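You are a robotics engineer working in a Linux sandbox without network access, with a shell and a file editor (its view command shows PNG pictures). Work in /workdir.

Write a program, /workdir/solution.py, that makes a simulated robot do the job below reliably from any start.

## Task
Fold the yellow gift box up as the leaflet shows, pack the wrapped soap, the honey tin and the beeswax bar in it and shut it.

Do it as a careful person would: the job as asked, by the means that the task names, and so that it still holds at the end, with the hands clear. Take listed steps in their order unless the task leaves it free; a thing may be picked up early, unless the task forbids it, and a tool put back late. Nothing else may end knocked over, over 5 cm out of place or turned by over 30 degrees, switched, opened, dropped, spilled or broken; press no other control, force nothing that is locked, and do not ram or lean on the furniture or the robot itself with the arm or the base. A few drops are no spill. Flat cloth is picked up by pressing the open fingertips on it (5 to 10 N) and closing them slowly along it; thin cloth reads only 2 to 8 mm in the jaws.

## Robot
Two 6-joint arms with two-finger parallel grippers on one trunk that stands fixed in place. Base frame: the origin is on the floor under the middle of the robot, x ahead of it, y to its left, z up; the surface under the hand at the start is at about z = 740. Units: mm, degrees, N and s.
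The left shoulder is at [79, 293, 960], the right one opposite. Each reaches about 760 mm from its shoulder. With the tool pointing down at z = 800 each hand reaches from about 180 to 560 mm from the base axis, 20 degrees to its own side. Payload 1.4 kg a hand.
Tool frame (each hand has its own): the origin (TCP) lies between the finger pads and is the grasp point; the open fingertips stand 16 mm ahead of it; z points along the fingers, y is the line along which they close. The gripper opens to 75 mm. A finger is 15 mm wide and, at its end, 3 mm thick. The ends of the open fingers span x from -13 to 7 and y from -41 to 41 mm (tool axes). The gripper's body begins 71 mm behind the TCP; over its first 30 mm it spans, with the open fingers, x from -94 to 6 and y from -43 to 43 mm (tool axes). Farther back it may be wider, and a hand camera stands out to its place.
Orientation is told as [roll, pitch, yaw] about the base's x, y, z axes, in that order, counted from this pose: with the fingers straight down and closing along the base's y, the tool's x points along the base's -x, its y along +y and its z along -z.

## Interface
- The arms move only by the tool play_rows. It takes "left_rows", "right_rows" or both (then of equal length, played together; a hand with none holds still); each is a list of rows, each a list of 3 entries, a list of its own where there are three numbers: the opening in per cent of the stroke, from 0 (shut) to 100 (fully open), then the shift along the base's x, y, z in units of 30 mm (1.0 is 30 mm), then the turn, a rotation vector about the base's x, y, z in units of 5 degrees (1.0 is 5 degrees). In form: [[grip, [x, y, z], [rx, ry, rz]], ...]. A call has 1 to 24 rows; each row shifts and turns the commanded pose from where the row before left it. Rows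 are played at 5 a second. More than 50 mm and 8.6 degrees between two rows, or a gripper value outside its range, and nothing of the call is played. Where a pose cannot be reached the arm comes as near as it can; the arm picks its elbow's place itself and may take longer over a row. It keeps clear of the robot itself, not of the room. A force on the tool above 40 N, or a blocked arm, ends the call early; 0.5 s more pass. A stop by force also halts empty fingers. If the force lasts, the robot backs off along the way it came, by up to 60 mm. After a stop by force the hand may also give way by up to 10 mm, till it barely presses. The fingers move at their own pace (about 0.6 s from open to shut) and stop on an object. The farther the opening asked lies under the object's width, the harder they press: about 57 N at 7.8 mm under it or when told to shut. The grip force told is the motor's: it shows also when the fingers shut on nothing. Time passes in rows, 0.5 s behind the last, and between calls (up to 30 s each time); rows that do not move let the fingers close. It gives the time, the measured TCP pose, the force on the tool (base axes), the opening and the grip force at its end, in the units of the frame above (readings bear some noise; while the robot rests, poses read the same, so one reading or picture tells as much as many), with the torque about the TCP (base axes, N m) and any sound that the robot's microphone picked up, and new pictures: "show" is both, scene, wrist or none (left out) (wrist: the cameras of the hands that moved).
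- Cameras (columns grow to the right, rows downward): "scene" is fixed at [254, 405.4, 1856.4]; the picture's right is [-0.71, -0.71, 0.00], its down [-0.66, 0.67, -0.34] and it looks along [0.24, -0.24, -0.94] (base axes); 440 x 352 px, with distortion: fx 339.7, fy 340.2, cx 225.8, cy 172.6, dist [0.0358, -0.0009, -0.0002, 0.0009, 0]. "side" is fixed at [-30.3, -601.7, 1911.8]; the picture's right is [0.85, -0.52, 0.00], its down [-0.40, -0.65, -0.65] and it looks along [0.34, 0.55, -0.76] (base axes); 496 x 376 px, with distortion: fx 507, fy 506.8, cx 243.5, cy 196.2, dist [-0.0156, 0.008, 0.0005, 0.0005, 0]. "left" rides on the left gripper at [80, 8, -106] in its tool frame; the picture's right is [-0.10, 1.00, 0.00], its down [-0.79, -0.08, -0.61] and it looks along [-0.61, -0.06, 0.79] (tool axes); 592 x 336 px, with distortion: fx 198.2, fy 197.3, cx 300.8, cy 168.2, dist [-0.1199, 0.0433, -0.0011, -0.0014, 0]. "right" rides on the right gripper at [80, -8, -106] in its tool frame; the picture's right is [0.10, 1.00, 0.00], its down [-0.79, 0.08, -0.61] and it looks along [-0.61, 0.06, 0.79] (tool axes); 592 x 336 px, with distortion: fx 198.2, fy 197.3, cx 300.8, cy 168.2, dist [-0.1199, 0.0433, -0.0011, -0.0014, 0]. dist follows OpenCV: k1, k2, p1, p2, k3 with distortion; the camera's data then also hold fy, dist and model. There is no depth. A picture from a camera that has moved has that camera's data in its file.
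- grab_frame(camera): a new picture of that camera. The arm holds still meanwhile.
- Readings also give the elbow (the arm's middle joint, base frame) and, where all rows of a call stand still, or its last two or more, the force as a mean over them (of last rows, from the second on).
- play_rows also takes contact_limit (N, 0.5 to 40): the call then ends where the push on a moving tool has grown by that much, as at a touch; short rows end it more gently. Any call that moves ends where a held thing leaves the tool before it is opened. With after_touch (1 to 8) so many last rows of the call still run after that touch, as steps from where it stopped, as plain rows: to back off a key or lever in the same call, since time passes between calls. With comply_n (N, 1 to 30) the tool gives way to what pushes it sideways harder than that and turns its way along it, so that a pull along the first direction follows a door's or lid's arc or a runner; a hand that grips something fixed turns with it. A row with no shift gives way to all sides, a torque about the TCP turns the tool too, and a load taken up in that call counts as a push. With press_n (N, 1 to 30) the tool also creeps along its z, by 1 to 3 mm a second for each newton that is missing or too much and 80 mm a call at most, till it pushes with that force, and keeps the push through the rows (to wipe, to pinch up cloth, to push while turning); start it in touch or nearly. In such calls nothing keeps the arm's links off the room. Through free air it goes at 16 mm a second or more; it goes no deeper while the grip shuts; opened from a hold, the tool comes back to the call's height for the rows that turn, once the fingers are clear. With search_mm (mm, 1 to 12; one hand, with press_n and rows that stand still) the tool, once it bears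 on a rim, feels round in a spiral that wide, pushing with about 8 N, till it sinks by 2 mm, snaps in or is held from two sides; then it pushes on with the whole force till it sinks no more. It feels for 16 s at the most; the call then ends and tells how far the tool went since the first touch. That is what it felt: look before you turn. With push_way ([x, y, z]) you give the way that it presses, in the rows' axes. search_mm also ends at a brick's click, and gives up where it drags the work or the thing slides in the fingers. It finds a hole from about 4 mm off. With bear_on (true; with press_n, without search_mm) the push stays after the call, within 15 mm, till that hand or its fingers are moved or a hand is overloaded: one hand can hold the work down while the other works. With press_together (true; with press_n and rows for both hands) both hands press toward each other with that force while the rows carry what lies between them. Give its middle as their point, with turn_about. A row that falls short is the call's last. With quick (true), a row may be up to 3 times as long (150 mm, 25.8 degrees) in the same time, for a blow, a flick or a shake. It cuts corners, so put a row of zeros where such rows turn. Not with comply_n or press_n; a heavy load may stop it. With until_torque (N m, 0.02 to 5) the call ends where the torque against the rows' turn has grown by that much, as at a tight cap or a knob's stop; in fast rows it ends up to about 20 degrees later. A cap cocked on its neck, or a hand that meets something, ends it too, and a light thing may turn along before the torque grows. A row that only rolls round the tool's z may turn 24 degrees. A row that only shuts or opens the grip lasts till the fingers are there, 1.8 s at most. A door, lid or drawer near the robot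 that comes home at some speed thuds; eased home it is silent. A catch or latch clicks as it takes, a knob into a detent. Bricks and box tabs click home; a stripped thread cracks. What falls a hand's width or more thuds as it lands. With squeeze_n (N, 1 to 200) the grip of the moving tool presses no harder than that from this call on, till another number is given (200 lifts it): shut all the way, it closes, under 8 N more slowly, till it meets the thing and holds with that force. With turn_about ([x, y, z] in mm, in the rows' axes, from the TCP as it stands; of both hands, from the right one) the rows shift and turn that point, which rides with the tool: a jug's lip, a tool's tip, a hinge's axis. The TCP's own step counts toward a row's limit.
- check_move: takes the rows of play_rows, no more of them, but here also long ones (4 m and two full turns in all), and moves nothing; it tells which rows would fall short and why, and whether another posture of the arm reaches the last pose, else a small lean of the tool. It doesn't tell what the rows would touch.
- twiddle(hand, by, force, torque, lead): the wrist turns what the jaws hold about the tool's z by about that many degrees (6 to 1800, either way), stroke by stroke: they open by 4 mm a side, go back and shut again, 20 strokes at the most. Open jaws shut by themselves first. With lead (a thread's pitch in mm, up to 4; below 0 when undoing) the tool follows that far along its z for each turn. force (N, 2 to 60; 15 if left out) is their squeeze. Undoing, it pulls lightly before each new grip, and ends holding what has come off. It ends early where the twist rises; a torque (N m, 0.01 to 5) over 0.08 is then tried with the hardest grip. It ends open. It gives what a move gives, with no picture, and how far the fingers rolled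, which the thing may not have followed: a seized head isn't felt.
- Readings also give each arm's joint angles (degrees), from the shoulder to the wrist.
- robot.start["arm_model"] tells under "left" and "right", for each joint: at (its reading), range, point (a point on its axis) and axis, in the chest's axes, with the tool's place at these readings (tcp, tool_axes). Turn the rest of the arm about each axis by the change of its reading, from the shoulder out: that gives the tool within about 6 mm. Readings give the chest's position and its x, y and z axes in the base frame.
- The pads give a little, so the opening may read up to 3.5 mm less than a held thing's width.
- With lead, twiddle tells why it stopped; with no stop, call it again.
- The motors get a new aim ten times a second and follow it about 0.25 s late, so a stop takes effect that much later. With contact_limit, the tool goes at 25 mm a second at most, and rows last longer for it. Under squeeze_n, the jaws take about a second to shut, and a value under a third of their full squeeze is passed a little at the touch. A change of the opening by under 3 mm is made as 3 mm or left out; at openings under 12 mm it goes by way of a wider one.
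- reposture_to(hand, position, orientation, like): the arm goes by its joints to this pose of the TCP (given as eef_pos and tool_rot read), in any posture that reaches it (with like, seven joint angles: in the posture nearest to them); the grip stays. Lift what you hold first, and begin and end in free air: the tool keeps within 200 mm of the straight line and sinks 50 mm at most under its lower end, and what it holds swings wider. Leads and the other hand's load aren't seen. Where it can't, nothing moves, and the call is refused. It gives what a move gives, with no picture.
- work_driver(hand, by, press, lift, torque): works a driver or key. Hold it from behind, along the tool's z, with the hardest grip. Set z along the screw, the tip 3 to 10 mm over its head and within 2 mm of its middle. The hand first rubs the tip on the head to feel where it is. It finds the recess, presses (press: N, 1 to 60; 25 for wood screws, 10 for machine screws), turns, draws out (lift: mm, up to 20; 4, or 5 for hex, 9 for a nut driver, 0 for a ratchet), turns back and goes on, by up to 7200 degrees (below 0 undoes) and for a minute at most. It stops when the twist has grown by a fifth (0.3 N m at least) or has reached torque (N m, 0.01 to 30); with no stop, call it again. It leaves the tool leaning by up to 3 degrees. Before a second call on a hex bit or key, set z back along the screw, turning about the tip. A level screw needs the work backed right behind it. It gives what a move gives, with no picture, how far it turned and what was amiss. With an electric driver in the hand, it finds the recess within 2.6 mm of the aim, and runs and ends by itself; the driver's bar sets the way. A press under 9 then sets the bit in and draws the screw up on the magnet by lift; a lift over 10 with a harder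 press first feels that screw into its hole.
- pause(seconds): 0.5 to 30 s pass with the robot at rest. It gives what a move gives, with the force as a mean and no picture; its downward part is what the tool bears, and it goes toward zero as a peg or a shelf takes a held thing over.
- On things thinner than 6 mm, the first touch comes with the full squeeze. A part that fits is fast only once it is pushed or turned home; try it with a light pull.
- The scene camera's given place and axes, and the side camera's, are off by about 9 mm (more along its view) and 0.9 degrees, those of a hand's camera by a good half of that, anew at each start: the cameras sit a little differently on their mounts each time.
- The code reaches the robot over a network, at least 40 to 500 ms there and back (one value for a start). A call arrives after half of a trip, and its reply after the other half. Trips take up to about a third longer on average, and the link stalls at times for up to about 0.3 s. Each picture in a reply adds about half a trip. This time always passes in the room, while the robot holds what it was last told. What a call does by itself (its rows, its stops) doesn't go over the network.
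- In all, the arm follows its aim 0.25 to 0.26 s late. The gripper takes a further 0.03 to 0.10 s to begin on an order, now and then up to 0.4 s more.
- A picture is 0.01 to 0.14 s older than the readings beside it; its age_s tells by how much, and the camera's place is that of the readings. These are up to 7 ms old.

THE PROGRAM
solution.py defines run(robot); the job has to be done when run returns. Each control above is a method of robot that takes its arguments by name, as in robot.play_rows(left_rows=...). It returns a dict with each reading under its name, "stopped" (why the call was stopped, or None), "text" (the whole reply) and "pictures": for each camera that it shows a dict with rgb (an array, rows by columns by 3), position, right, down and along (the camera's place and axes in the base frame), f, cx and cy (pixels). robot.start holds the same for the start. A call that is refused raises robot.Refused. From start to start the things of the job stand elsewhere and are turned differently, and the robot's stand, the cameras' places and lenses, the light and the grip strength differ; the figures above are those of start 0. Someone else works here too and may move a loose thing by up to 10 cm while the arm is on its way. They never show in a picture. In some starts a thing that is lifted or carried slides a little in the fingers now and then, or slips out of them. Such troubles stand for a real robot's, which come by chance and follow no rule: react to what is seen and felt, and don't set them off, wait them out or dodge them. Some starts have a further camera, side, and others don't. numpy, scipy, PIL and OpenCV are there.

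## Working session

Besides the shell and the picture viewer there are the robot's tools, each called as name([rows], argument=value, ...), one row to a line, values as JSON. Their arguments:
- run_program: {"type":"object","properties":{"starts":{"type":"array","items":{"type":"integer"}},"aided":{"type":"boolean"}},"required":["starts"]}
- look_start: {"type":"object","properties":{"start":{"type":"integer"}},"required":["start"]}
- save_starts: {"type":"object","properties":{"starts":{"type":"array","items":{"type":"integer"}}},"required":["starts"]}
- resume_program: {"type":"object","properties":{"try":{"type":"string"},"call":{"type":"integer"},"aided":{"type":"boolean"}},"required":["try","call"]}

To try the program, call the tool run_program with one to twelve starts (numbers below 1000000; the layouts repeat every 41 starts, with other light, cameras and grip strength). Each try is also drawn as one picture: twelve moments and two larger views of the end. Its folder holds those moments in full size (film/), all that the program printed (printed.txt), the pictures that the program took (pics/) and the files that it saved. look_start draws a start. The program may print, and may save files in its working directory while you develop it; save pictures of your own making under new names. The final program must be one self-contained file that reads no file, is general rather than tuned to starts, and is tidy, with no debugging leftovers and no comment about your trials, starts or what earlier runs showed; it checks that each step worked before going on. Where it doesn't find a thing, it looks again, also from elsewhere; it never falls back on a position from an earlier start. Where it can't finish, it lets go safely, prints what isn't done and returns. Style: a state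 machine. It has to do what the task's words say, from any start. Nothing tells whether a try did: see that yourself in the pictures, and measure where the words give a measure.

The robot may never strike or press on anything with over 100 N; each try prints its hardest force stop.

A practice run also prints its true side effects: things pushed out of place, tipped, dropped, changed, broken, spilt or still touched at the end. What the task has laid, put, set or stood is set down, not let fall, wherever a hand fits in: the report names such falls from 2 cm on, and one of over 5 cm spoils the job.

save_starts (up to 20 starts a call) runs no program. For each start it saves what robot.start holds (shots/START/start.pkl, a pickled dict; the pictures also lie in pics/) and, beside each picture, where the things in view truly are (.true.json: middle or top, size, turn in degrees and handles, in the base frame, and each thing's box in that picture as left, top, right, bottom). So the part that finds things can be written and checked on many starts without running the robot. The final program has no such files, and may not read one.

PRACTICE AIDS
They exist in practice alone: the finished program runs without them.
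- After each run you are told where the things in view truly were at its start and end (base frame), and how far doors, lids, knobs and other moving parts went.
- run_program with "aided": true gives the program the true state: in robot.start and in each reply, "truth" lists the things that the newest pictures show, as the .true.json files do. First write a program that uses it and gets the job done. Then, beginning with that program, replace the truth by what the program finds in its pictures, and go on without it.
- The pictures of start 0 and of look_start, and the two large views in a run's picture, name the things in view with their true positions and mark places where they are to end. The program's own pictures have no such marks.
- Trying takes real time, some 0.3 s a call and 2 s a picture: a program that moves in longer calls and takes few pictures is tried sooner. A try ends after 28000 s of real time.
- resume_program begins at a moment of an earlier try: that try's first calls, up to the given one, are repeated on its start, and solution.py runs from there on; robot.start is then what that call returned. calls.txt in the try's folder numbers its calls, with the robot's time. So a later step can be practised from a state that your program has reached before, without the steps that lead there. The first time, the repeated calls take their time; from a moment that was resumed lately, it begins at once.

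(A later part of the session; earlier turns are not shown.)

```bash
cd /workdir; cat src/d_ops.py
```

```text
# ---------------------------------------------------------------------------------- the folds
# Each path is written for the left hand and the left side of the box, in the box's frame. It
# begins in free air, and ends there unless it is a hold. Card springs back, so each fold is
# bent well beyond its angle and kept there for some seconds.

ON_CARD, ON_TWO_CARDS = (0.8, 5), (4, 14)
UPRIGHT = 89


def mirrored_folds(folds, side):
    """The folds as the left hand would meet them if it did the job of this side."""
    if side == LEFT:
        return folds
    swap = {"left": "right", "right": "left"}
    return {" ".join(swap.get(word, word) for word in name.split()): angle for name, angle in folds.items()}


def sided(operation, side, folds, *arguments):
    return operation(mirrored_folds(folds, side), *arguments).on(side)


def pinch_pose(folds, panel, x, y, heading, camera):
    """Point and tool axes for a pinch on a panel, the fingers pointing along the flat blank's heading."""
    axes, shift = panel_frame(folds, panel)
    fingers, closing = vec(cos(heading), sin(heading), 0), camera * Z
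    return axes @ vec(x, y, 0) + shift, axes @ np.c_[np.cross(closing, fingers), closing, fingers]


def pinch(point, axes, gap, distance, squeeze, expect):
    path = Path.start(point - distance * axes[:, 2], axes, gap)
    return path.to(point, trim=3).to(gap=0, squeeze=squeeze, expect=expect)


def press(folds, x, y, axes, force, gap=0):
    point = vec(x, y, CARD)
    path = Path.start(point - 70 * axes[:, 2], axes, gap)
    return path.to(point + 8 * Z).to(point, dwell=0.2).to(force=-force * Z)


FRONT_PRESSES = [(33, y, leaning(heading, lean), 16)
                 for y, heading, lean in ((25, -85, 45), (70, -85, 45), (75, -65, 54))]
BACK_PRESS = (0, 140, slanted(20, -16, 58), 18)


def grip_flat(folds, yaw):
    return press(folds, 0, 0, leaning(0, 0, yaw), 15, gap=STROKE)


def grip_front(folds, y, heading, camera):
    return pinch(*pinch_pose({"front": UPRIGHT}, "front", -93.5, y, heading, camera), 36, 85, 40, ON_CARD)


def grip_wall(folds, lean):
    axes, point = leaning(0, lean), vec(-5, 85, 58 if lean > 45 else 48)
    path = Path.start(point - 70 * axes[:, 2] + 10 * Z, axes, 34)
    return path.to(point + 8 * Z).to(point, trim=3).to(gap=0, squeeze=40, expect=ON_TWO_CARDS)


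def release(goal, distance=85):
    """The way out of a hold."""
    path = Path([goal.then(force=0 * Z, relax=True)])
    if goal.squeeze < FULL_SQUEEZE:
        path.to(gap=32, squeeze=FULL_SQUEEZE)
    return path.back(distance)


def crease_front(folds, peak, anchor, y, force=20):
    """One fingertip stands on the crease, the other takes the free edge and rolls it up."""
    axes, middle = rot(-2.2 * Y) @ leaning(0, 0, -90 * anchor), vec(-94, y, CARD / 2)
    tip = vec(0, 35.5 * anchor, 16)
    foot = middle + axes @ (tip - TIP)
    path = Path.start(middle + 70 * Z, axes, STROKE).to(middle + 8 * Z, trim=1.2)
    path.to(middle, dwell=0.2).to(force=-force * Z, dwell=0.2)
    path.to(foot, tip=tip, dwell=0.2).to(gap=57, squeeze=8, dwell=1.2)
    path.to(axes=rot(6 * Y) @ axes, stride=7).to(axes=rot(peak * Y) @ axes, stride=14, dwell=3,
                                               expect=(60, STROKE))
    path.to(gap=STROKE, squeeze=FULL_SQUEEZE, stride=22, dwell=0.4).to(force=0 * Z)
    return path.to(foot + vec(0, 0, 25), rot((peak - 6) * Y) @ axes).to(foot + vec(0, 0, 85), rot(10 * Y) @ axes)


def raise_front(folds, slant, yaw):
    """The shut fingers lift the front wall's edge and push the wall right over."""
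    def behind(angle):
        return vec(-WALL_X - 62 * cos(angle) - 5 * sin(angle), 35, 2 + 62 * sin(angle) - 3 * cos(angle))

    def push(angle, force):
        axes = slanted(np.clip((110 - angle) / 2.4, 0, slant), -15, yaw)
        return dict(point=behind(angle), axes=axes, force=force * vec(sin(angle), 0, cos(angle)))

    angle = folds["front"]
    height, edge = max(5, RIM * sin(angle) - 9), -WALL_X - RIM * cos(angle)
    path = Path.start((edge - 20, 35, height + 70), push(0, 0)["axes"], 0).to((edge - 16, 35, height), trim=1.2)
    if angle < 35:
        path.to((edge + 7, 35, height), force=0.8 * X, stride=12, dwell=0.4)
        path.to((edge + 11, 35, height + 10), force=X + Z).to((-105, 35, max(30, height + 16)))
    for step, force in ((50, 1.3), (65, 1.6), (80, 1.8), (95, 2), (110, 2.2), (125, 2.5), (135, 3), (142, 4)):
        if step > angle:
            path.to(**push(step, force), stride=14)
    path.to(**push(147, 6), dwell=2).to(trim=1.5, dwell=3.5)
    for step in (135, 115, 100, 80):
        path.to(behind(step), force=0 * Z, stride=20, relax=True)
    return path.to((-100, 35, 110))


def tilted(move, angle):
    """A move on the blank when that is tipped so that its left side rises."""
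    return move.turned(angle * X, vec(0, -WALL_Y, 0))


def fork(flat, bent, angle):
    """Slips the open jaws over a flap of the tipped blank and shuts them."""
    goal = tilted(Path.start(flat[0], bent[1], 50)[0], angle)
    way = rot(angle * X) @ flat[1][:, 2]
    path = Path.start(goal.point - 70 * way - 40 * goal.axes[:, 2] + 25 * Z, goal.axes, 50)
    path.to(goal.point - 70 * way, stage=1).to(goal.point, dwell=0.2)
    return path.to(rot(angle * X) @ (bent[0] + WALL_Y * Y) - WALL_Y * Y, gap=0, squeeze=50, dwell=1, expect=ON_CARD)


BACK_TILTS, FLAP_TILTS = (14, 9, 4, 0), (12, 10, 5, 0)


def raise_back(folds):
    """Takes the lid by its wing and swings it over with the back wall."""
    def wing(back, bend):
        shape = {"back": back, "left wing": bend, "lid": -max(0, back - 100)}
        return pinch_pose(shape, "left wing", 172, 92, -105, -1)

    start = min(folds["back"], 14)
    path = fork(wing(start, 0), wing(start, 12), BACK_TILTS[0])
    for back, bend, tilt in zip((4, 9, 14), (15, 18, 20), BACK_TILTS[1:]):
        path.append(tilted(path[-1].then(*wing(max(back, start), bend), stage=2), tilt))
    for back, bend, force in ((30, 12, 0.7), (50, 4, 1.2), (70, 0, 1.6), (90, 0, 2), (105, 0, 2.3),
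                              (120, 0, 2.8), (135, 0, 3.3)):
        path.to(*wing(back, bend), force=force * vec(-sin(back), 0, cos(back)), stage=3, dwell=6 * (back == 135))
    for back in (120, 105, 90, 74):
        path.to(*wing(back, 0), force=0 * Z)
    return path.to(gap=34, squeeze=FULL_SQUEEZE).back(80)


def fold_ear(folds, wall):
    """The shut fingers push an ear round."""
    name, sign = f"left {wall} ear", 1 if wall == "back" else -1
    lean, first, last = (56, 8, 40) if wall == "back" else (45, 5, 15)

    def axes(angle):
        return rot(np.interp(angle, (30, 105), (first, last)) * Z) @ rot(-lean * X) @ DOWN

    def behind(angle, distance=7):
        return on_panel({**folds, name: angle}, name, sign * 77.5, 121, -distance)

    start = min(folds[name], 45)
    path = Path.start(behind(start, 25) - 60 * axes(0)[:, 2], axes(0), 0).to(behind(start, 25), trim=2.5)
    for angle in range(15 * math.floor(start / 15 + 0.5), 136, 15):
        path.to(behind(angle), axes(angle), force=panel_normal({**folds, name: angle}, name) * (0.4 + max(angle, 0) / 100))
    path.to(trim=1.5, dwell=3).to(behind(110), force=0 * Z, relax=True).to(behind(85))
    return path.to(behind(80) - 70 * axes(135)[:, 2])


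def crease_flap(folds):
    """Bends a side flap up, so that it stays high enough for a finger to get under it."""
    def flap(outer, top):
        return pinch_pose({"left outer": outer, "left top": top, "left inner": top}, "left inner", 5, 200, -65, -1)

    start = float(np.clip(folds["left outer"], 0, 14))
    path = fork(flap(start, 0), flap(max(start, 4), 5), FLAP_TILTS[0])
    for outer, top, tilt in zip((15, 30, 45), (6, 5, 3), FLAP_TILTS[1:]):
        path.append(tilted(path[-1].then(*flap(outer, top), stage=2), tilt))
    path.to(*flap(60, 0), stage=3).to(*flap(72, 0), trim=2.5, dwell=3.5)
    path.to(*flap(55, 0), relax=True).to(*flap(40, 0))
    return path.to(gap=34, squeeze=FULL_SQUEEZE).back(70)


def hold_back_ear(folds):
    """Holds the box by a back ear; the second stage stands the back wall upright by it."""
    def ear(back, angle):
        return pinch_pose({"back": back, "left back ear": angle}, "left back ear", 97.5, 113, 220, -1)

    path = pinch(*ear(folds["back"], np.clip(folds["left back ear"], 60, 90)), 41, 80, 60, ON_CARD)
    path.to(*ear(max(68, min(folds["back"], 75)), UPRIGHT), force=-6 * Z)
    for back, force in ((75, 7), (82, 8), (UPRIGHT, 10)):
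        path.to(*ear(back, UPRIGHT), force=-force * Z, stage=1, stride=12)
    return path.to(force=-14 * Z)


def roll_wall(folds):
    """One finger rolls the flap up and over; then both squeeze the wall and push its tab home."""
    x, gap = 5, 62
    finger = vec(0, -gap / 2 - 2, 16)

    def axes(lean):
        return rot(-lean * X) @ leaning(0, 32)

    def push(outer, top, lean):
        shape = {"left outer": outer, "left top": top, "left inner": top}
        return dict(point=on_panel(shape, "left inner", x, 216, -4), axes=axes(lean),
                    force=panel_normal(shape, "left inner"))

    path = Path.start((x - 30, 290, 100), axes(45), 7.5).to((x, 255, 25), dwell=0.2).to((x, 195, 25))
    path.to(push(42, 0, 45)["point"]).to(push(48, 2, 42)["point"], axes(42), gap=gap, tip=finger, dwell=0.4)
    path.to(**push(60, 4, 35)).to(**push(80, 8, 15))
    for outer, top, lean in ((87, 18, 5), (88, 28, 0), (88, 37, 0), (88, 46, 0)):
        path.to(**push(outer, top, lean), stage=1, dwell=0.4 * (top == 46))
    path.to((x, 92 - gap / 2, 55), tip=TIP, force=-Z, dwell=0.6).to((x, 92 - gap / 2, 35), dwell=0.4)
    path.to((x, 72, 28), gap=40, force=0 * Z, dwell=0.4).to((x, 79, 24), gap=26, dwell=0.4)
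    path.to((x, 85, 28), gap=0, dwell=1).to(squeeze=10, dwell=0.4).to(squeeze=3, dwell=0.4)
    path.to(force=-15 * Z, dwell=0.4)
    path.to(force=0 * Z, stage=2).to(gap=22, squeeze=FULL_SQUEEZE).to((0, 85, 45))
    return path.to(gap=0, squeeze=40, expect=ON_TWO_CARDS).to(force=-6 * Z)


def crease_tuck(folds):
    """Pinches the tuck flap from the side and bends it far over while the lid leans back."""
    def tuck(lid, angle):
        return pinch_pose({**folds, "lid": lid, "tuck": angle}, "tuck", 248, 52, -105, -1)

    path = pinch(*tuck(folds["lid"], folds["tuck"]), 52, 75, 40, ON_CARD)
    for lid, angle in ((-15, 50), (-25, 90), (-38, 120), (-52, 146)):
        if angle > folds["tuck"]:
            path.to(*tuck(lid, angle), trim=3, dwell=4.5 * (angle == 146))
    path.to(*tuck(-30, 115), relax=True).to(*tuck(-10, 92)).to(*tuck(5, 86), dwell=2).to(*tuck(-8, 86))
    return path.to(gap=30, squeeze=FULL_SQUEEZE).back(70)


def fold_wing(folds):
    """One finger pushes a wing round; then the jaws clamp it against the lid."""
    def at(y, inward):
        return on_panel(folds, "lid", 165, y, inward)

    axes, gap, radius = pinch_pose(folds, "lid", 165, 0, -110, -1)[1], 56, 46
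    path = Path.start(at(180, -25) + 15 * Z, axes, gap, vec(0, -gap / 2 - 2, 16)).to(at(77 + radius, -22), trim=2.5)
    for angle, lead in ((10, 3), (30, 7), (52, 8), (75, 7), (100, 4), (122, 2)):
        path.to(at(77 + radius * cos(angle), lead + radius * sin(angle)), trim=3)
    path.to(at(42, 13), tip=TIP, gap=32, relax=True, dwell=0.4).to(at(38, 7), gap=14, stride=8, dwell=4)
    return path.to(at(42, 16), gap=50, stride=22, dwell=0.4).to(at(110, 16)).to(at(180, 0))


def shut_lid(folds):
    """The jaws span the ridge of lid and tuck, steer the tuck into the box and press the lid home."""
    back, tip = 91, vec(7, 0, 16)

    def astride(lid, tuck):
        shape = {"back": back, "lid": lid, "tuck": tuck}
        rear, fore = on_panel(shape, "lid", 189, 30, -1.5), on_panel(shape, "tuck", 259, 30, -1.5)
        across = (rear - fore) / norm(rear - fore)
        fingers = cos(65) * vec(across[2], 0, -across[0]) - sin(65) * Y
        return (rear + fore) / 2, np.c_[np.cross(across, fingers), across, fingers], norm(rear - fore)

    lid = folds["back"] + folds["lid"] - back
    point, axes, _ = astride(lid, folds["tuck"])
    path = Path.start(point - 80 * axes[:, 2], axes, STROKE, tip).to(point, trim=2.5)
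    for lead, tuck in ((3, 100), (6, 112), (10, 122)):
        point, axes, gap = astride(lid + lead, tuck)
        path.to(point, axes, gap=gap, force=-2 * Z, dwell=0.4)
    for angle in (15, 35, 50, 60, 70):
        if angle > lid + 10:
            force = (1 + angle / 50) * panel_normal({"back": UPRIGHT, "lid": angle}, "lid") - 1.5 * Z
            path.to(*astride(angle, 122)[:2], force=force, trim=3, stage=1)
    anchor = path[-1].point + path[-1].axes[:, 1] * gap / 2
    path.to(anchor, tip=tip + gap / 2 * Y)
    path.to(axes=astride(45, 122)[1], tip=tip + 20 * Y, gap=40, force=-4 * Z, dwell=0.4)
    path.to(axes=astride(28, 122)[1], tip=tip + 35 * Y, gap=70, dwell=0.4)
    for angle in (80, 90):
        path.to(on_panel({"back": back, "lid": angle}, "lid", 192, 25, -1.5), force=(45 - angle) / 6 * Z, trim=3)
    path.to(force=-15 * Z, dwell=3).to(force=0 * Z, relax=True)
    return path.to(path[-1].point + 80 * Z)


def press_lid(folds):
    """Presses a lid home that is nearly shut."""
    def on_lid(angle):
        return on_panel({"back": 90, "lid": angle}, "lid", 200, 0, -1.5)

    path = Path.start(on_lid(folds["lid"]) + 60 * Z, leaning(0, 20), 0).to(on_lid(folds["lid"]), dwell=0.2)
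    path.to(on_lid(90), force=-6 * Z, stride=10).to(force=-16 * Z, dwell=3).to(force=0 * Z)
    return path.to(on_lid(90) + 80 * Z)


# A grasp is the fingers' lean along a good's length, and their offset from its middle.
PACKING_GRASP = (30, 0)
FETCHING_GRASPS = [(lean, 0) for lean in (15, 0, -15, 30, -30, 40, 46, 52)] + [(46, -20), (52, -20)]


def good_pose(underside, grasp):
    """Point and axes of the fingertips on a good whose length lies along x."""
    lean, offset = grasp
    return underside + vec(14 * sin(lean) / cos(lean) + offset, 0, 3.5 + 7 * abs(sin(lean))), leaning(0, lean)


def pick_good(good, support, grasp):
    """In the good's frame: from above it, down to the grip and up again."""
    point, axes = good_pose(support * Z, grasp)
    holding = (good.width - 7, good.width + 4)
    path = Path.start(point + 60 * Z, axes, min(good.width + 32, STROKE)).to(point + 24 * Z, trim=1.5)
    path.to(point, within=9).to(gap=0, squeeze=28, expect=holding)
    return path.to(point + 70 * Z, expect=holding)


def set_good(good, underside, grasp, height):
    """From this height down to where the good rests, and up again without it."""
    point, axes = good_pose(underside, grasp)
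    above = vec(point[0] - 8, point[1], height)
    path = Path([Path.start(above, axes, 0)[0].then(squeeze=28)])
    path.to(point + 22 * Z, trim=1.5, expect=(good.width - 7, good.width + 4), within=8)
    path.to(point, force=-Z, stride=12, dwell=0.2, within=12)
    path.to(gap=good.width + 9, squeeze=FULL_SQUEEZE, stage=1).to(point + 10 * Z, force=0 * Z)
    return path.to(above, stride=22)


def pull_good(good, support, lean, spin, distance):
    """In a frame that faces away from the arm: the shut fingers draw a good nearer by its top."""
    axes, top = leaning(0, lean) @ rot(spin * Z), vec(-8, 0, support + good.height + 3)
    path = Path.start(top + vec(-20, 0, 50), axes, 0).to(top + 10 * Z, trim=2).to(top, force=-4 * Z, dwell=0.4)
    path.to(top - distance * X, force=-4 * Z - 2 * X, stride=10, dwell=0.4).to(force=0 * Z)
    return path.to(top + vec(-distance, 0, 50), stride=22)
```

```bash
cd /workdir; sed -n 1,430p src/e_job.py
```

```text
# -------------------------------------------------------------------------- the state machine

class State(enum.Enum):
    SURVEY = "finding the blank"
    CALIBRATE = "measuring the arms against the blank"
    CREASE_FRONT = "creasing the front wall"
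    RAISE_FRONT = "raising the front wall"
    RAISE_BACK = "raising the back wall"
    FOLD_EARS = "folding the ears in"
    CREASE_FLAP = "bending a side flap up"
    ROLL_WALL = "rolling a side wall in"
    PACK = "packing"
    CREASE_TUCK = "folding the tuck flap"
    FOLD_WING = "folding a wing"
    SHUT_LID = "shutting the lid"
    PRESS_LID = "pressing the lid home"
    FINISH = "taking the hands away"
    DONE = "done"


GRIPS = {"flat": (grip_flat, [(0,), (-45,), (45,)]),
         "front": (grip_front, [(45, 0, -1), (50, -30, 1)]),
         "wall": (grip_wall, [(52,)])}
PARKED = {LEFT: vec(45, -10, 100, 80, 0, 0), RIGHT: vec(-25, -10, 100, 80, 0, 0)}
LATCHED = {"outer": 90, "top": 81, "inner": 99, "front ear": 89.5, "back ear": 89.5}
PACKING_ORDER, PACK_HEIGHT = (WAX, SOAP, TIN), 115
LOOKOUTS = [(480, -280), (620, -130), (440, -20), (340, -200), (600, -420)]
CREASE_PEAKS = (52, 43, 34)
MOST_TRIES = 5
AMPLE = 12


def rest_after(peak):
    """The angle to which a crease springs back."""
    return 0.68 * peak - 12


def slants_for(angle):
    """The slants at which the fingers get under a front wall that stands so far up."""
    return (25, 16, 7)[:1 + (angle > 13) + (angle > 19)]


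def bends_back(fold):
    """Whether anything but the table keeps a fold from going below zero."""
    return fold.endswith(("ear", "wing", "lid", "tuck"))


class Job:
    def __init__(self, robot):
        self.belief = Belief()
        self.rig, self.planner = Rig(robot, self.belief), Planner(self.belief)
        self.first_views = [View(name, picture, robot.start) for name, picture in robot.start["pictures"].items()]
        self.views = []
        self.holds = {LEFT: None, RIGHT: None}      # the kind of hold that each hand has on the box
        self.engaged = set()                        # the hands that are not in free air
        self.load = None                            # the carrying hand, and how to put its good back
        self.spots = {}                             # where each good was last seen
        self.board = None
        self.surveyed = self.creased = self.finished = False
        self.calibrated, self.latched, self.packed = set(), set(), set()
        self.tries = collections.Counter()

    # ------------------------------------------------------------------------- transitions

    def run(self):
        state, subject = self.next_state()
        while state is not State.DONE:
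            self.tries[state, subject] += 1
            if self.tries[state, subject] > MOST_TRIES:
                return self.give_up(state, subject)
            try:
                getattr(self, state.name.lower())(*[subject] * (subject is not None))
            except Shifted:
                self.tries[state, subject] -= 0.5
            except Trouble as trouble:
                print(f"Trouble in {state.value}: {trouble}")
                self.recover()
            state, subject = self.next_state()
        print("The box is folded, packed and shut.")

    def next_state(self):
        """The first step that the box, as last seen, still needs."""
        folds = self.belief.folds
        if not self.surveyed:
            return State.SURVEY, None
        for side in set(HAND) - self.calibrated:
            return State.CALIBRATE, side
        if folds["back"] < 40:
            if folds["front"] < 4 or not self.creased:
                return State.CREASE_FRONT, None
            if folds["front"] < (82 if self.tries[State.RAISE_FRONT, None] < 2 else 72):
                return State.RAISE_FRONT, None
            return State.RAISE_BACK, None
        loose = [side for side in (RIGHT, LEFT) if side not in self.latched]
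        for side in loose:
            if self.open_ears(side):
                return State.FOLD_EARS, side
            if folds[SIDE[side] + "outer"] < 17:
                return State.CREASE_FLAP, side
        for side in loose:
            return State.ROLL_WALL, side
        for good in PACKING_ORDER:
            if good not in self.packed:
                return State.PACK, good
        if folds["lid"] < 55:
            if folds["tuck"] < 62:
                return State.CREASE_TUCK, None
            for side in (RIGHT, LEFT):
                if folds[SIDE[side] + "wing"] < 82:
                    return State.FOLD_WING, side
            return State.SHUT_LID, None
        if folds["lid"] < 86:
            return State.PRESS_LID, None
        return (State.DONE if self.finished else State.FINISH), None

    def open_ears(self, side):
        return [wall for wall in ("front", "back") if self.belief.folds[f"{SIDE[side]}{wall} ear"] < 52]

    def recover(self):
        """Lets go of everything, takes the hands away and measures the whole box again."""
        for step in (self.put_back, self.back_out, self.park, self.look_again):
            try:
                step()
            except (Trouble, Shifted) as trouble:
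                print(f"Trouble in recovering: {trouble}")

    def give_up(self, state, subject):
        self.recover()
        subject = f" ({HAND.get(subject) or subject.name})" if subject else ""
        unpacked = ", ".join(good.name for good in GOODS if good not in self.packed) or "none"
        print(f"Not done: {state.value}{subject} keeps failing. Side walls latched: {len(self.latched)} of 2. "
              f"Goods not packed: {unpacked}. Lid at {self.belief.folds['lid']:.0f} of 90 degrees.")

    # ---------------------------------------------------------------------------- looking

    def look(self, sides=(), check=()):
        """Measures the box, above all the folds to check. Raises Shifted if it has been moved."""
        names = self.rig.fixed_cameras[:2 if check else 1] + [HAND[side] for side in sides]
        self.views = [self.rig.view(name) for name in names]
        belief, before = self.belief, self.belief.place
        mean, cov = belief.mean.copy(), belief.cov.copy()
        for turn, distance in ((0, 0), (24, 100), (60, 260)):
            if distance:
                belief.locate(self.views[0], turn, distance)
                belief.fit(self.views)
            for name in check:
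                belief.sweep(self.views, name, np.arange(-42 if bends_back(name) else 0, 125, 6), 300)
            if belief.fit(self.views):
                break
            belief.mean, belief.cov = mean.copy(), cov.copy()
        else:
            belief.loosen("place", (10, 10, 4))
            raise Trouble("the box does not look as expected")
        if not check and norm((belief.place - before) * (1, 1, 3)) > 22:
            raise Shifted("the box has been moved")

    def expect(self, sigma=6, **angles):
        """Notes what a step should have made of the folds, and that it may have moved the box."""
        for name in self.free_folds():
            self.belief.loosen(name, 3.5 if abs(self.belief[name][0]) > 10 else 1)
        for name, angle in angles.items():
            self.belief.reset(name, angle, sigma)
        self.belief.loosen("place", (3, 3, 1.5))

    def free_folds(self):
        fast = {SIDE[side] + name for side in self.latched for name in LATCHED}
        fast |= {"front", "back"} if self.latched else set()
        return [name for name in FOLDS if name not in fast and "top" not in name]

    def look_again(self):
        if not self.surveyed or len(self.calibrated) < 2:
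            return
        self.belief.loosen("place", (10, 10, 5))
        self.look([LEFT, RIGHT], self.free_folds())

    def note_goods(self, views, goods=GOODS):
        """Notes where these views show the goods that lie outside the box."""
        card = placed(self.belief.place, np.vstack(panel_points(self.belief.folds, "cloud")))
        found = {}
        for good in goods:
            spots = [(misfit + bool(view.side), place) for view in views
                     for misfit, place in spot_good(good, view, self.belief.camera(view), TABLE + BOARD_SIZE[2])
                     if self.planner.clearance(placed(place, Z[None]), skip=("board", *GOODS)) > 25
                     and norm(card[card[:, 2] < TABLE + 30, :2] - place[:2]).min() > 15
                     and all(norm(place[:2] - other[:2]) > 30 for other in found.values())]
            if spots:
                found[good] = min(spots, key=lambda spot: spot[0])[1]
        for good, place in found.items():
            self.note_spot(good, place)
        return found

    def note_spot(self, good, place):
        self.spots[good] = place
        self.planner.set_solid(good, block(place, good.length, good.width, BOARD_SIZE[2] + good.height))

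    def note_room(self, views):
        """Notes the leaflet, the goods, their board, and how near the table surely reaches."""
        for view in views:
            corners = None if view.side else spot_leaflet(view, self.belief.camera(view))
            if corners is not None:
                self.planner.set_solid("leaflet", corners)
                break
        self.note_goods(views)
        known = [np.vstack(self.belief.rims())]
        self.board = spot_board(views[0], self.belief.camera(views[0]), list(self.spots.values()))
        if self.board is not None:
            known.append(block(self.board, *BOARD_SIZE))
            self.planner.set_solid("board", known[-1])
        self.planner.table_edge = np.vstack(known)[:, 0].min() - 20

    # ----------------------------------------------------------------------------- moving

    def follow(self, side, path, place=None):
        self.rig.follow({side: path}, self.belief.place if place is None else place)

    def arm_spheres(self, side, q=None):
        q = self.rig.joints(side) if q is None else q
        return self.belief.true_posture(side, q).spheres(self.rig.arms[side].gap)

    def travel(self, side, q, gap=None):
        arm = self.rig.arms[side]
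        gap = arm.gap if gap is None else gap
        load = 45 if self.load else 0
        width = self.rig.gap(side) if self.load else (gap + arm.gap) / 2
        self.rig.swing(side, self.planner.route(side, arm.aim, q, width, self.arm_spheres(-side), load), gap)

    def make_way(self, side, obstacles):
        """Draws a free arm back until it is well clear of these sets of spheres."""
        for share in (0, 0.35, 0.7, 1):
            q = self.rig.arms[side].aim
            q = q + share * (PARKED[side] - q)
            if self.holds[side] or min(apart(self.arm_spheres(side, q), s) for s in obstacles) > 55:
                break
        if share:
            self.travel(side, q)

    def go_to(self, side, path, place):
        """Brings a hand to the beginning of a path and the other one out of the way."""
        self.let_go(side)
        self.make_way(-side, [self.planner.spheres(side, move, place) for move in path])
        self.travel(side, joints_at(self.belief, side, path[0], place), path[0].gap)

    def begin(self, side, operation, *arguments):
        """Goes to where an operation begins, looks from there and returns its path as then seen."""
        self.go_to(side, sided(operation, side, self.belief.folds, *arguments), self.belief.place)
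        self.look([side])
        self.engaged.add(side)
        return sided(operation, side, self.belief.folds, *arguments)

    def end(self, side, *also, **angles):
        """After an operation: measures the folds that it should have made or may have changed."""
        self.engaged.discard(side)
        self.expect(**angles)
        self.look([side], [*angles, *also])

    def hold(self, side, kind, operation, *arguments):
        path = self.begin(side, operation, *arguments)
        self.follow(side, path.stage(0))
        self.holds[side] = kind
        self.belief.loosen("place", (1.5, 1.5, 0.7))
        return path

    def held(self, side):
        return self.rig.goal(side, self.belief.place)

    def let_go(self, side):
        if self.holds[side]:
            self.holds[side] = None
            self.follow(side, release(self.held(side)))
            self.engaged.discard(side)
            self.belief.loosen("place", (2, 2, 1))

    def park(self):
        for side in sorted(HAND, key=lambda side: -self.rig.readings[HAND[side] + "_eef_pos"][2]):
            self.let_go(side)
            self.travel(side, PARKED[side])

    def back_out(self):
        """Opens and withdraws the hands from wherever a step has left them."""
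        for side in HAND:
            arm, start = self.rig.arms[side], self.rig.measured(side)
            if side in self.engaged:
                pinching = arm.gap < self.rig.gap(side) - 0.8 or self.holds[side] in ("front", "wall", "ear")
                opened = start.then(gap=min(self.rig.gap(side) + 24 * pinching, STROKE), squeeze=FULL_SQUEEZE)
                ways = [-start.axes[:, 2] * length + rise * Z for length, rise in ((90, 10), (60, 40), (20, 70))]
                ends = [opened.then(start.point + way) for way in ways]
                end = max(ends, key=lambda move: min(self.planner.leeway(side, move, ON_TABLE), 3))
                arm.goal = start
                try:
                    self.follow(side, [start, opened, end], ON_TABLE)
                except Trouble as trouble:
                    print(f"Trouble in withdrawing: {trouble}")
            self.holds[side] = None
        self.engaged.clear()
        for side in HAND:
            self.rig.resync(side)

    def put_back(self):
        load, self.load = self.load, None
        if load and self.rig.gap(load[0]) > 10:
            side, path, place = load
            if side in self.engaged:
                start = self.rig.measured(side)
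                self.follow(side, [start.then(vec(*start.point[:2], PACK_HEIGHT))], ON_TABLE)
            self.travel(side, joints_at(self.belief, side, path[0], place))
            self.follow(side, path, place)

    def carry(self, side, legs):
        """Slides the box, which this hand holds, through these places."""
        grip, start = self.held(side), self.belief.place
        way = np.vstack([np.linspace(a, b, 4)[1:] for a, b in zip([start, *legs], legs)])
        card = np.vstack(panel_points(self.belief.folds, "rim"))
        self.make_way(-side, [self.planner.spheres(side, grip, place) for place in way]
                      + [(placed(place, card), np.full(len(card), -25)) for place in way])

        def at(place, lift, force):
            axes, origin = table_frame(place)
            return grip.then(grip.point + lift * Z, stride=16).moved(axes, origin - TABLE * Z).then(force=force)

        if self.holds[side] == "flat":
            # The fingertips only both bear on the card, and turn it, while they do not pull it.
            path = Path()
            for place, before in zip(way[2::3], [start, *legs]):
                pull = vec(*(place - before)[:2], 0)
                path += [at(vec(*before[:2], place[2]), 0, grip.force).then(dwell=0.4),
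                         at(place, 0, grip.force + 7 * pull / (norm(pull) + 1)).then(dwell=0.4),
                         at(place, 0, grip.force).then(dwell=0.2)]
        else:
            path = Path(at(place, 1, 0 * Z) for place in way)
            path.append(at(way[-1], 0, grip.force[2] * Z).then(trim=2.5, expect=(0.8, 14)))
        self.belief.mean[self.belief.slots["place"]] = legs[-1]
        self.belief.loosen("place", (3, 3, 1.5))
        self.follow(side, path, ON_TABLE)

    def plan_station(self, side, kind, tasks, shapes, places):
        """(score, side, grip's arguments, places on the way) for each way this hand can bring the box."""
        operation, options = GRIPS[kind]
        if self.holds[side] == kind:
            grips = [(None, self.held(side))]
        else:
            paths = [(option, sided(operation, side, self.belief.folds, *option)) for option in options]
            grips = [(option, path[-1]) for option, path in paths
                     if self.planner.comfort_here([Task(side, path)], footing=FOOTING * 0.3) > 0]
        plans = []
        for option, grip in grips:
            exit_ = Task(side, release(grip)[-1:])
            score, legs = self.planner.station(side, grip, [exit_, *tasks(grip)], shapes, places, kind == "flat")
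            if legs is not None:
                plans.append((score, side, option, legs))
        return plans

    def station(self, holders, kind, tasks, shapes=(), liked=()):
        """Has one of the holders take the box and slide it to where `tasks(side, grip)` have room."""
        shapes = [self.belief.folds] + [{**self.belief.folds, **shape} for shape in shapes]
        for relayed, (attempt, places) in itertools.product((False, True), enumerate([*liked, PLACES, FINE_PLACES])):
            if relayed and not attempt:
                self.relay(holders, kind)
            plans = [plan for side in holders
                     for plan in self.plan_station(side, kind, functools.partial(tasks, side), shapes, places)]
            if plans:
                _, side, option, legs = max(plans, key=lambda plan: plan[0] + 2 * (plan[1] == holders[0]))
                self.bring(side, kind, option, legs)
                return side
        raise Trouble("there is no place with room for this step")

    def relay(self, holders, kind):
        """Has the other hand slide the box to where a holder can take it."""
        operation, options = GRIPS[kind]
        plans = []
        for side, option in itertools.product(holders, options):
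            task = Task(side, sided(operation, side, self.belief.folds, *option))
            plans += self.plan_station(-side, kind, lambda grip: [task], [self.belief.folds], PLACES)
        if plans:
            _, side, option, legs = max(plans, key=lambda plan: plan[0])
            self.bring(side, kind, option, legs)

    def bring(self, side, kind, option, legs):
        if option is not None:
            self.let_go(-side)
            self.hold(side, kind, GRIPS[kind][0], *option)
            if kind == "front":
                self.belief.reset("front", UPRIGHT - 1, 2)
        if legs:
            self.let_go(-side)
            self.carry(side, legs)

    def bear_down(self, side, force):
        self.follow(side, [self.held(side).then(force=-force * Z)])

    # ------------------------------------------------------------------------- the states

    def survey(self):
        aside = vec(15 * (self.tries[State.SURVEY, None] - 1), 0, 0, 0, 0, 0)
        for side, arm in self.rig.arms.items():
            self.rig.swing(side, [lifted(arm.aim, 50), PARKED[side] + side * aside], STROKE)
        fixed = [self.rig.view(name) for name in self.rig.fixed_cameras]
        for view in fixed:
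            self.belief.reset("place", (420, 150, 0), (300, 300, 90))
            self.belief.locate(view, 88, 300)
            if self.belief.fit([view]):
                break
        else:
            raise Trouble("the blank is not to be seen")
        self.note_room(fixed)
        self.surveyed = True

    def calibrate(self, side):
        """Photographs the flat blank from several postures, which tells the arm's errors."""
        shots = []
        for q, gap in zip(self.viewpoints(side), itertools.cycle((STROKE, 35, 10))):
            self.travel(side, q, gap)
            shots.append([self.rig.view("scene"), self.rig.view(HAND[side])])
        self.travel(side, PARKED[side])
        hand_views = [view for view in self.first_views if view.side == side] + [shot[1] for shot in shots]
        self.belief.fit_mount(side, hand_views)
        matches = 0
        for self.views in shots:
            if not self.belief.fit(self.views[:1]):
                self.belief.locate(self.views[0], 48, 160)
            matches += self.belief.fit(self.views)
        if matches < len(shots) - 2:
            raise Trouble(f"the {HAND[side]} camera does not see the blank well")
        self.calibrated.add(side)
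        if len(self.calibrated) == 2:
            self.views = [self.rig.view(name) for name in self.rig.fixed_cameras]
            self.belief.fit(self.views)
            self.note_room(self.views + [view for view in self.first_views if view.side == RIGHT])
```

```bash
cd /workdir; sed -n 430,840p src/e_job.py
```

```text
    def viewpoints(self, side, count=6):
        """Unlike postures from which a hand's camera sees the blank, in a short order."""
        centre = vec(*self.belief.place[:2], TABLE)
        bearing = atan2(*(centre - shoulder_of(side))[1::-1])
        q = self.planner.random.uniform(np.r_[bearing - 35, LOWEST[1:] + 8], np.r_[bearing + 35, HIGHEST[1:] - 8], (40000, 6))
        arm = Posture(side, q)
        eye, sight = arm.tcp + arm.axes @ EYE, arm.axes @ SIGHT
        distance = norm(centre - eye)
        good = ((dot(centre - eye, sight) > 0.9 * distance) & (eye[:, 2] - TABLE > 0.55 * distance) & (distance > 200)
                & (arm.axes[:, 2, 2] < -0.6) & (arm.tcp[:, 2] > TABLE + 60))
        q, distance = q[good], distance[good]
        spheres = Posture(side, q).spheres(STROKE)
        room = np.min([self.planner.clearance(*spheres), apart(spheres, self.arm_spheres(-side)) - 30,
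                       (spheres[0][..., 2] - spheres[1]).min(-1) - TABLE, 6 * leeway(side, q)], 0)
        candidates = q[room > 45][np.argsort(distance[room > 45])[:max(30, (distance[room > 45] < 310).sum())]]
        if len(candidates) < count:
            raise Trouble("there is no room to look at the blank")
        chosen = [candidates[norm(candidates - self.rig.arms[side].aim).argmin()]]
        while len(chosen) < count:
            distances = norm((candidates[:, None] - chosen) * (2, 1, 1, 1, 1, 0.6)).min(1)
            chosen.append(candidates[np.argsort(distances)[int(0.85 * len(distances))]])
        orders = ([chosen[0], *rest] for rest in itertools.permutations(chosen[1:]))
        return min(orders, key=lambda order: np.abs(np.diff([*order, PARKED[side]], axis=0)).max(1).sum())

    def first_with_room(self, ways, footing=FOOTING):
        """Of (way, tasks) in the order of liking, the first with ample room here, or the best, or None."""
        best = (-np.inf, None)
        for way, tasks in ways:
            best = max(best, (self.planner.comfort_here(tasks, footing=footing), way), key=lambda pair: pair[0])
            if best[0] > AMPLE:
                break
        return best[1]

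    def crease_ways(self):
        for peak, side, y, anchor in itertools.product(CREASE_PEAKS, HAND, (35, -35), (1, -1)):
            yield (side, peak, anchor, y), [Task(side, sided(crease_front, side, {}, peak, anchor, y))]

    def raise_tasks(self, angle, side, slant, yaw, spot):
        presser, swing = sided(press, -side, {}, *spot), sided(raise_front, side, {"front": angle}, slant, yaw)
        return [Task(-side, presser, swing[0]), Task(side, swing, presser[-1])]

    def raise_ways(self, angle):
        for spot, slant, yaw, side in itertools.product(FRONT_PRESSES, slants_for(angle), (70, 45), HAND):
            yield (side, slant, yaw, spot), self.raise_tasks(angle, side, slant, yaw, spot)

    def drag_blank(self, choices):
        """Slides the blank under the fingertips to where one of these lists of tasks has room."""
        for tasks in choices:
            plans = [plan for side in HAND for plan in self.plan_station(
                side, "flat", lambda grip: tasks, [self.belief.folds], self.belief.place + NUDGES)]
            if plans:
                _, side, option, legs = max(plans, key=lambda plan: plan[0])
                self.bring(side, "flat", option, legs)
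                self.let_go(side)
                self.belief.locate(self.rig.view("scene"), 32, 60)
                self.look([side], ["front"])
                raise Shifted("the blank has been slid")
        raise Trouble("there is no place with room for the front wall")

    def crease_front(self):
        way = self.first_with_room(self.crease_ways(), FLAT_FOOTING)
        if not way or not self.first_with_room(self.raise_ways(rest_after(way[1]))):
            return self.drag_blank(
                [Task(LEFT, crease_front({}, peak, anchor, 35)),
                 *self.raise_tasks(rest_after(peak), LEFT, slants_for(rest_after(peak))[-1], 70, FRONT_PRESSES[0])]
                for peak, anchor in itertools.product(CREASE_PEAKS[::-1], (1, -1)))
        side, *way = way
        force = 16 + 4 * min(self.tries[State.CREASE_FRONT, None], 3)
        self.follow(side, self.begin(side, crease_front, *way, force))
        self.engaged.discard(side)
        self.expect(1, front=rest_after(way[0]))
        self.creased = True

    def raise_front(self):
        angle = self.belief.folds["front"]
        way = self.first_with_room(self.raise_ways(angle))
        if not way:
            return self.drag_blank(self.raise_tasks(angle, LEFT, slant, 70, FRONT_PRESSES[0])
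                                   for slant in slants_for(angle))
        side, *way, spot = way
        self.go_to(side, sided(raise_front, side, self.belief.folds, *way), self.belief.place)
        self.hold(-side, "press", press, *spot)
        self.follow(side, self.begin(side, raise_front, *way))
        self.let_go(-side)
        self.end(side, "left front ear", "right front ear", front=87)

    def take_tipped(self, side, operation, tilts):
        """The other hand tips the blank; this one takes a flap of it, and both lower it again."""
        path = self.begin(side, operation)
        grip = self.held(-side).then(force=0 * Z, stride=12)
        tips = Path(tilted(grip if side == LEFT else grip.mirrored(), tilt) for tilt in tilts).on(side)
        self.follow(-side, [grip, tips[0]])
        self.follow(side, path.stage(0) + path.stage(1))
        self.rig.follow({side: path.stage(2), -side: tips[1:]}, self.belief.place)
        return path.stage(3)

    def tipped_tasks(self, holder, grip, operation, tilts):
        path = sided(operation, -holder, self.belief.folds)
        tipped = Path([tilted(grip if holder == RIGHT else grip.mirrored(), tilts[0])]).on(-holder)[0]
        return path, [Task(-holder, path.stage(0) + path.stage(1) + path.stage(2), tipped)]

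    def raise_back(self):
        def tasks(holder, grip):
            path, tipping = self.tipped_tasks(holder, grip, raise_back, BACK_TILTS)
            presser = sided(press, holder, {}, *BACK_PRESS)
            return tipping + [Task(holder, presser), Task(-holder, path.stage(3), presser[-1])]

        holder = self.station([LEFT, RIGHT], "front", tasks, [{"back": 40}, {"back": 60}])
        swing = self.take_tipped(-holder, raise_back, BACK_TILTS)
        self.holds[-holder] = "wing"
        self.expect(3, back=14, **{SIDE[-holder] + "wing": 20})
        self.hold(holder, "press", press, *BACK_PRESS)
        self.follow(-holder, swing)
        self.holds[-holder] = None
        self.expect(4, lid=-8, **{SIDE[-holder] + "wing": 3})
        self.belief.reset("back", 64, 6)
        self.let_go(holder)
        self.end(-holder, back=64)

    def side_station(self, side):
        """The other hand brings the box to where this one can do the ears and the flap of its side."""
        def tasks(holder, grip):
            path, tipping = self.tipped_tasks(holder, grip, crease_flap, FLAP_TILTS)
            ears = [sided(fold_ear, side, self.belief.folds, wall) for wall in self.open_ears(side)]
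            return tipping + [Task(side, part, grip) for part in (path.stage(3), *ears)]

        self.station([-side], "front", tasks)

    def fold_ears(self, side):
        self.side_station(side)
        self.bear_down(-side, 8)
        for wall in self.open_ears(side):
            self.follow(side, self.begin(side, fold_ear, wall))
            self.end(side, *["back"] * (wall == "back"), **{f"{SIDE[side]}{wall} ear": 75})

    def crease_flap(self, side):
        self.side_station(side)
        bend = self.take_tipped(side, crease_flap, FLAP_TILTS)
        self.bear_down(-side, 6)
        self.follow(side, bend)
        self.expect(2, **{SIDE[side] + "top": 1, SIDE[side] + "inner": 1})
        self.end(side, **{SIDE[side] + "outer": 30})

    def roll_wall(self, side):
        folds, first = self.belief.folds, not self.latched
        rolls = {s: sided(roll_wall, s, folds) for s in HAND}
        if first:
            ear = sided(hold_back_ear, -side, folds)
            tasks = [Task(-side, ear), Task(side, rolls[side], ear[-1]), Task(-side, rolls[-side], rolls[side][-1])]
            if self.holds[side] != "front" or self.planner.comfort_here(tasks) < 6:
                self.station([side], "front", lambda holder, grip: [Task(-side, ear.stage(0), grip), *tasks])
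            ear = self.hold(-side, "ear", hold_back_ear)
            self.expect(2, back=68, **{SIDE[-side] + "back ear": UPRIGHT})
        else:
            self.station([-side], "wall", lambda holder, grip: [Task(side, rolls[side], grip)])
            self.bear_down(-side, 6)
        path, clicks = self.begin(side, roll_wall), self.rig.clicks
        self.follow(side, path.stage(0))
        if first:
            self.follow(-side, ear.stage(1))
        self.follow(side, path.stage(1))
        for force in (20, 25):
            if self.rig.clicks == clicks:
                self.follow(side, [self.held(side).then(force=-force * Z, dwell=0.6)])
        self.expect(1 if self.rig.clicks > clicks else 8, front=UPRIGHT, back=UPRIGHT,
                    **{SIDE[side] + name: angle for name, angle in LATCHED.items()})
        if self.rig.clicks == clicks:
            raise Trouble("the tab did not click")
        self.latched.add(side)
        self.follow(side, path.stage(2))
        self.holds[side] = "wall" if first else "latch"
        self.belief.loosen("lid", 4)
        self.let_go(-side)

    def facing(self, spot):
        """A frame at this spot whose x points away from the right shoulder."""
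        return vec(*spot[:2], atan2(*(spot[:2] - shoulder_of(RIGHT)[:2])[::-1]))

    def look_down_on(self, spot):
        """A picture of a spot on the table, taken by the right hand from as near as it gets."""
        frame = self.facing(spot)
        paths = [Path.start((-back, 0, height), leaning(0, lean), STROKE) for back, height, lean in
                 ((-20, 110, 15), (20, 110, 30), (-60, 150, -10), (70, 125, 38), (150, 140, 40), (30, 220, 25))]
        card = placed(self.belief.place, np.vstack(panel_points(self.belief.folds, "cloud")))

        def room(path):
            spheres = self.planner.spheres(RIGHT, path[0], frame)
            return min(self.planner.leeway(RIGHT, path[0], frame), apart(spheres, (card, np.zeros(len(card)))) - 15,
                       self.planner.clearance(*spheres) - 15, 6)

        self.go_to(RIGHT, max(paths, key=room), frame)
        return self.rig.view("right")

    def find_good(self, good):
        """Looks for a good until the right hand's camera has seen it from close by."""
        for lookout in [None, *LOOKOUTS]:
            if good not in self.spots:
                if lookout is None:
                    self.park()
                views = [self.look_down_on(vec(*lookout))] if lookout else []
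                self.note_goods(views + [self.rig.view(name) for name in self.rig.fixed_cameras])
            while good in self.spots:
                spot, view = self.spots[good], self.look_down_on(self.spots[good])
                del self.spots[good], self.planner.solids[good]
                if good in self.note_goods([view], [good]) and norm((self.spots[good] - spot)[:2]) < 40:
                    return True
        return False

    def support_at(self, place):
        if self.board is None:
            return BOARD_SIZE[2]
        on_board = (np.abs((vec(*place[:2], 0) - vec(*self.board[:2], 0)) @ rot(self.board[2] * Z)) < BOARD_SIZE / 2)
        return BOARD_SIZE[2] * on_board.all()

    def room_for(self, side, move, frames, good):
        """How clear a hand on a good stays of the box and of the other things."""
        card = placed(self.belief.place, np.vstack(panel_points(self.belief.folds, "cloud")))
        centres, radii = self.planner.spheres(side, move, frames)
        radii = radii - 13 * (radii < 20)       # the fingers are much flatter than their spheres
        return np.minimum(apart((centres, radii), (card, np.full(len(card), 8))),
                          self.planner.clearance(centres, radii, skip=("board", good)))

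    def best_pick(self, good, place, sides, grasps, skews):
        """Hand, frame and grasp of the most comfortable grip on a good, or None."""
        turns = [(turn, 0) for turn in range(0, 360, 15)] if good.round else itertools.product((0, 180), skews)
        turns, skews = np.array(list(turns)).T
        frames, best = place + np.outer(turns + skews, Z), (2, None)
        for side, (lean, offset) in itertools.product(sides, grasps):
            if good.round and offset:
                continue
            path = pick_good(good, self.support_at(place), (lean, offset))
            liking = 16 - np.abs(skews) / 4 + offset / 6 - abs(lean) / 20 - 2 * (side == LEFT)
            score = np.min([liking, self.room_for(side, path[2], frames, good),
                            *(self.planner.leeway(side, move, frames) for move in path)], 0)
            if score.max() > best[0]:
                best = score.max(), (side, frames[score.argmax()], (lean, offset))
        return best[1]

    def places_clear_of_goods(self):
        """The places at which the box leaves the right hand room to take the goods."""
        card, (axes, origins) = cKDTree(np.vstack(panel_points(self.belief.folds, "cloud"))), table_frame(PLACES)
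        free = np.ones(len(PLACES), bool)
        for good, spot in self.spots.items():
            pick = self.best_pick(good, spot, [RIGHT], [PACKING_GRASP], (0,))
            if pick:
                centres, radii = self.planner.spheres(RIGHT, pick_good(good, 0, PACKING_GRASP)[2], pick[1])
                distances = card.query((centres - origins[:, None]) @ axes, distance_upper_bound=70)[0]
                free &= (distances - radii).min(-1) > 15
        return PLACES[free]

    def pack(self, good):
        tasks = [Task(RIGHT, set_good(g, vec(*g.berth), PACKING_GRASP, PACK_HEIGHT)) for g in GOODS]
        if self.planner.comfort_here(tasks) < 6:
            self.station(sorted(HAND, key=lambda side: not self.holds[side]), "wall", lambda holder, grip: tasks,
                         liked=[self.places_clear_of_goods()])
        for side in HAND:
            self.let_go(side)
        if not self.find_good(good):
            if self.seen_inside(good):
                return self.packed.add(good)
            raise Trouble(f"the {good.name} is not to be seen")
        direct = self.best_pick(good, self.spots[good], [RIGHT], [PACKING_GRASP], (-10, 0, 10))
        if not direct:
            return self.fetch(good)
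        self.pick(good, *direct)
        self.put(RIGHT, set_good(good, vec(*good.berth), PACKING_GRASP, PACK_HEIGHT), None)
        self.packed.add(good)

    def fetch(self, good):
        """Brings a good that is hard to reach to where the right hand can take it well."""
        most = 35 if good is WAX else 20
        pick = self.best_pick(good, self.spots[good], HAND, FETCHING_GRASPS, np.arange(-most, most + 1, 5))
        if pick:
            self.pick(good, *pick)
            self.shuttle(good, *pick)
        else:
            self.pull(good)
        raise Shifted(f"the {good.name} has been brought nearer")

    def pick(self, good, side, frame, grasp):
        support = self.support_at(frame)
        path = pick_good(good, support, grasp)
        self.go_to(side, path, frame)
        del self.spots[good], self.planner.solids[good]
        self.engaged.add(side)
        self.follow(side, path, frame)
        self.load = side, set_good(good, support * Z, grasp, 85), frame
        self.engaged.discard(side)

    def put(self, side, path, place):
        """Sets the carried good down along a path in the frame at this place, or in the box."""
        self.go_to(side, path, self.belief.place if place is None else place)
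        if place is None:
            self.look([side])
        self.engaged.add(side)
        self.follow(side, path.stage(0), place)
        self.load = None
        self.follow(side, path.stage(1), place)
        self.engaged.discard(side)

    def shuttle(self, good, side, frame, grasp):
        """Sets the carried good down on a free spot of the board or of the table."""
        middle = frame if self.board is None else self.board
        spots = [*placed(middle, np.outer(range(-100, 101, 25), Y))[:, :2],
                 *itertools.product(range(340, 541, 50), range(-440, -39, 50))]
        places = np.array([(*spot, yaw) for spot in spots for yaw in range(-90, 91, 30)])
        card = cKDTree(np.vstack(self.belief.rims()))

        def comfort(place):
            support = self.support_at(place)
            body = np.vstack([block(place, good.length + 10, good.width + wider, 20) for wider in (50, -good.width)])
            free = min(self.planner.clearance(body, skip=("board",) * bool(support)), card.query(body)[0].min() - 30)
            if free < 0 or body[:, 0].min() < self.planner.table_edge + 20:
                return -np.inf
            moves = [(side, move) for move in set_good(good, support * Z, grasp, 85)[:3:2]]
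            moves += [(RIGHT, move) for move in pick_good(good, support, PACKING_GRASP)[:3:2]]
            room = min(18, *(self.planner.leeway(s, move, place) for s, move in moves))
            if room > 3:
                room = min(room, *(self.room_for(s, move, place, good) for s, move in moves[1::2]))
            return room - norm(place - frame) / 100

        place = max(places, key=comfort)
        if comfort(place) < 0:
            raise Trouble(f"there is no free spot for the {good.name}")
        self.put(side, set_good(good, self.support_at(place) * Z, grasp, 85), place)
        self.note_spot(good, place)

    def pull(self, good):
        """Draws a good that no grasp reaches nearer, as far as its way is free."""
        place, frame = self.spots[good], self.facing(self.spots[good])
        way = rot(frame[2] * Z) @ X
        free = [distance for distance in range(10, 91, 10) if self.planner.clearance(
            block(place - distance * way, good.length, good.width, 20), skip=("board", good)) > 0]
        distance = max([d for k, d in enumerate(free) if d == 10 * k + 10] + [20])
        paths = [pull_good(good, self.support_at(place), lean, spin, distance)
                 for lean, spin in ((45, 0), (55, 90), (62, 90), (68, 90))]
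        path = max(paths, key=lambda path: min(5, *(self.planner.leeway(RIGHT, move, frame) for move in path)))
        self.go_to(RIGHT, path, frame)
        self.engaged.add(RIGHT)
        self.follow(RIGHT, path, frame)
        self.engaged.discard(RIGHT)
        self.note_spot(good, place - distance * way)

    def seen_inside(self, good):
        path = set_good(good, vec(0, 0, CARD), PACKING_GRASP, PACK_HEIGHT + 30)
        self.go_to(RIGHT, [path[0].then(gap=STROKE)], self.belief.place)
        views = [self.rig.view(name) for name in (*self.rig.fixed_cameras, "right")]
        return any(norm(place[:2] - self.belief.place[:2]) < 70 for view in views for height in (CARD, 20)
                   for _, place in spot_good(good, view, self.belief.camera(view), TABLE + height))

    def lid_station(self, holders, operations):
        """A holder brings the box to where the other hand can do the first of these, or all of them."""
        folds = self.belief.folds
        later = {**folds, "tuck": max(folds["tuck"], 78), "lid": -15}
        for count in range(len(operations), 0, -1):
            def tasks(holder, grip):
                return [Task(-holder, sided(operation, -holder, later if k else folds), grip)
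                        for k, operation in enumerate(operations[:count])]
            try:
                holder = self.station(holders, "wall", tasks, [{"lid": -50}] * (crease_tuck in operations))
            except Trouble:
                if count == 1 or self.engaged - {side for side in HAND if self.holds[side]}:
                    raise
            else:
                self.bear_down(holder, 6)
                return -holder

    def crease_tuck(self):
        side = self.lid_station([LEFT], [crease_tuck, fold_wing])
        self.follow(side, self.begin(side, crease_tuck))
        self.end(side, lid=-16, tuck=80)

    def fold_wing(self, side):
        last = self.belief.folds[SIDE[-side] + "wing"] >= 82
        self.lid_station([-side], [fold_wing, shut_lid] if last else [fold_wing])
        self.follow(side, self.begin(side, fold_wing))
        self.belief.loosen("lid", 4)
        self.end(side, **{SIDE[side] + "wing": 95})

    def shut_lid(self):
        side = self.lid_station(sorted(HAND, key=lambda side: not self.holds[side]), [shut_lid])
        path = self.begin(side, shut_lid)
        self.follow(side, path.stage(0))
        self.holds[-side] = None
        way_out = release(self.held(-side), 100)
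        self.follow(-side, way_out.to(way_out[-1].point + vec(0, -side * 70, 40)))
        self.engaged.discard(-side)
        self.follow(side, path.stage(1))
        self.expect(2, tuck=92, **{SIDE[s] + "wing": 92 for s in HAND})
        self.belief.loosen("place", (8, 8, 4))
        self.end(side, lid=90)

    def press_lid(self):
        side = max(HAND, key=lambda s: self.planner.comfort_here([Task(s, sided(press_lid, s, self.belief.folds))]))
        self.follow(side, self.begin(side, press_lid))
        self.end(side, lid=90)

    def finish(self):
        self.park()
        self.look(check=["lid"])
        self.finished = self.belief.folds["lid"] >= 86


def run(robot):
    Job(robot).run()
```

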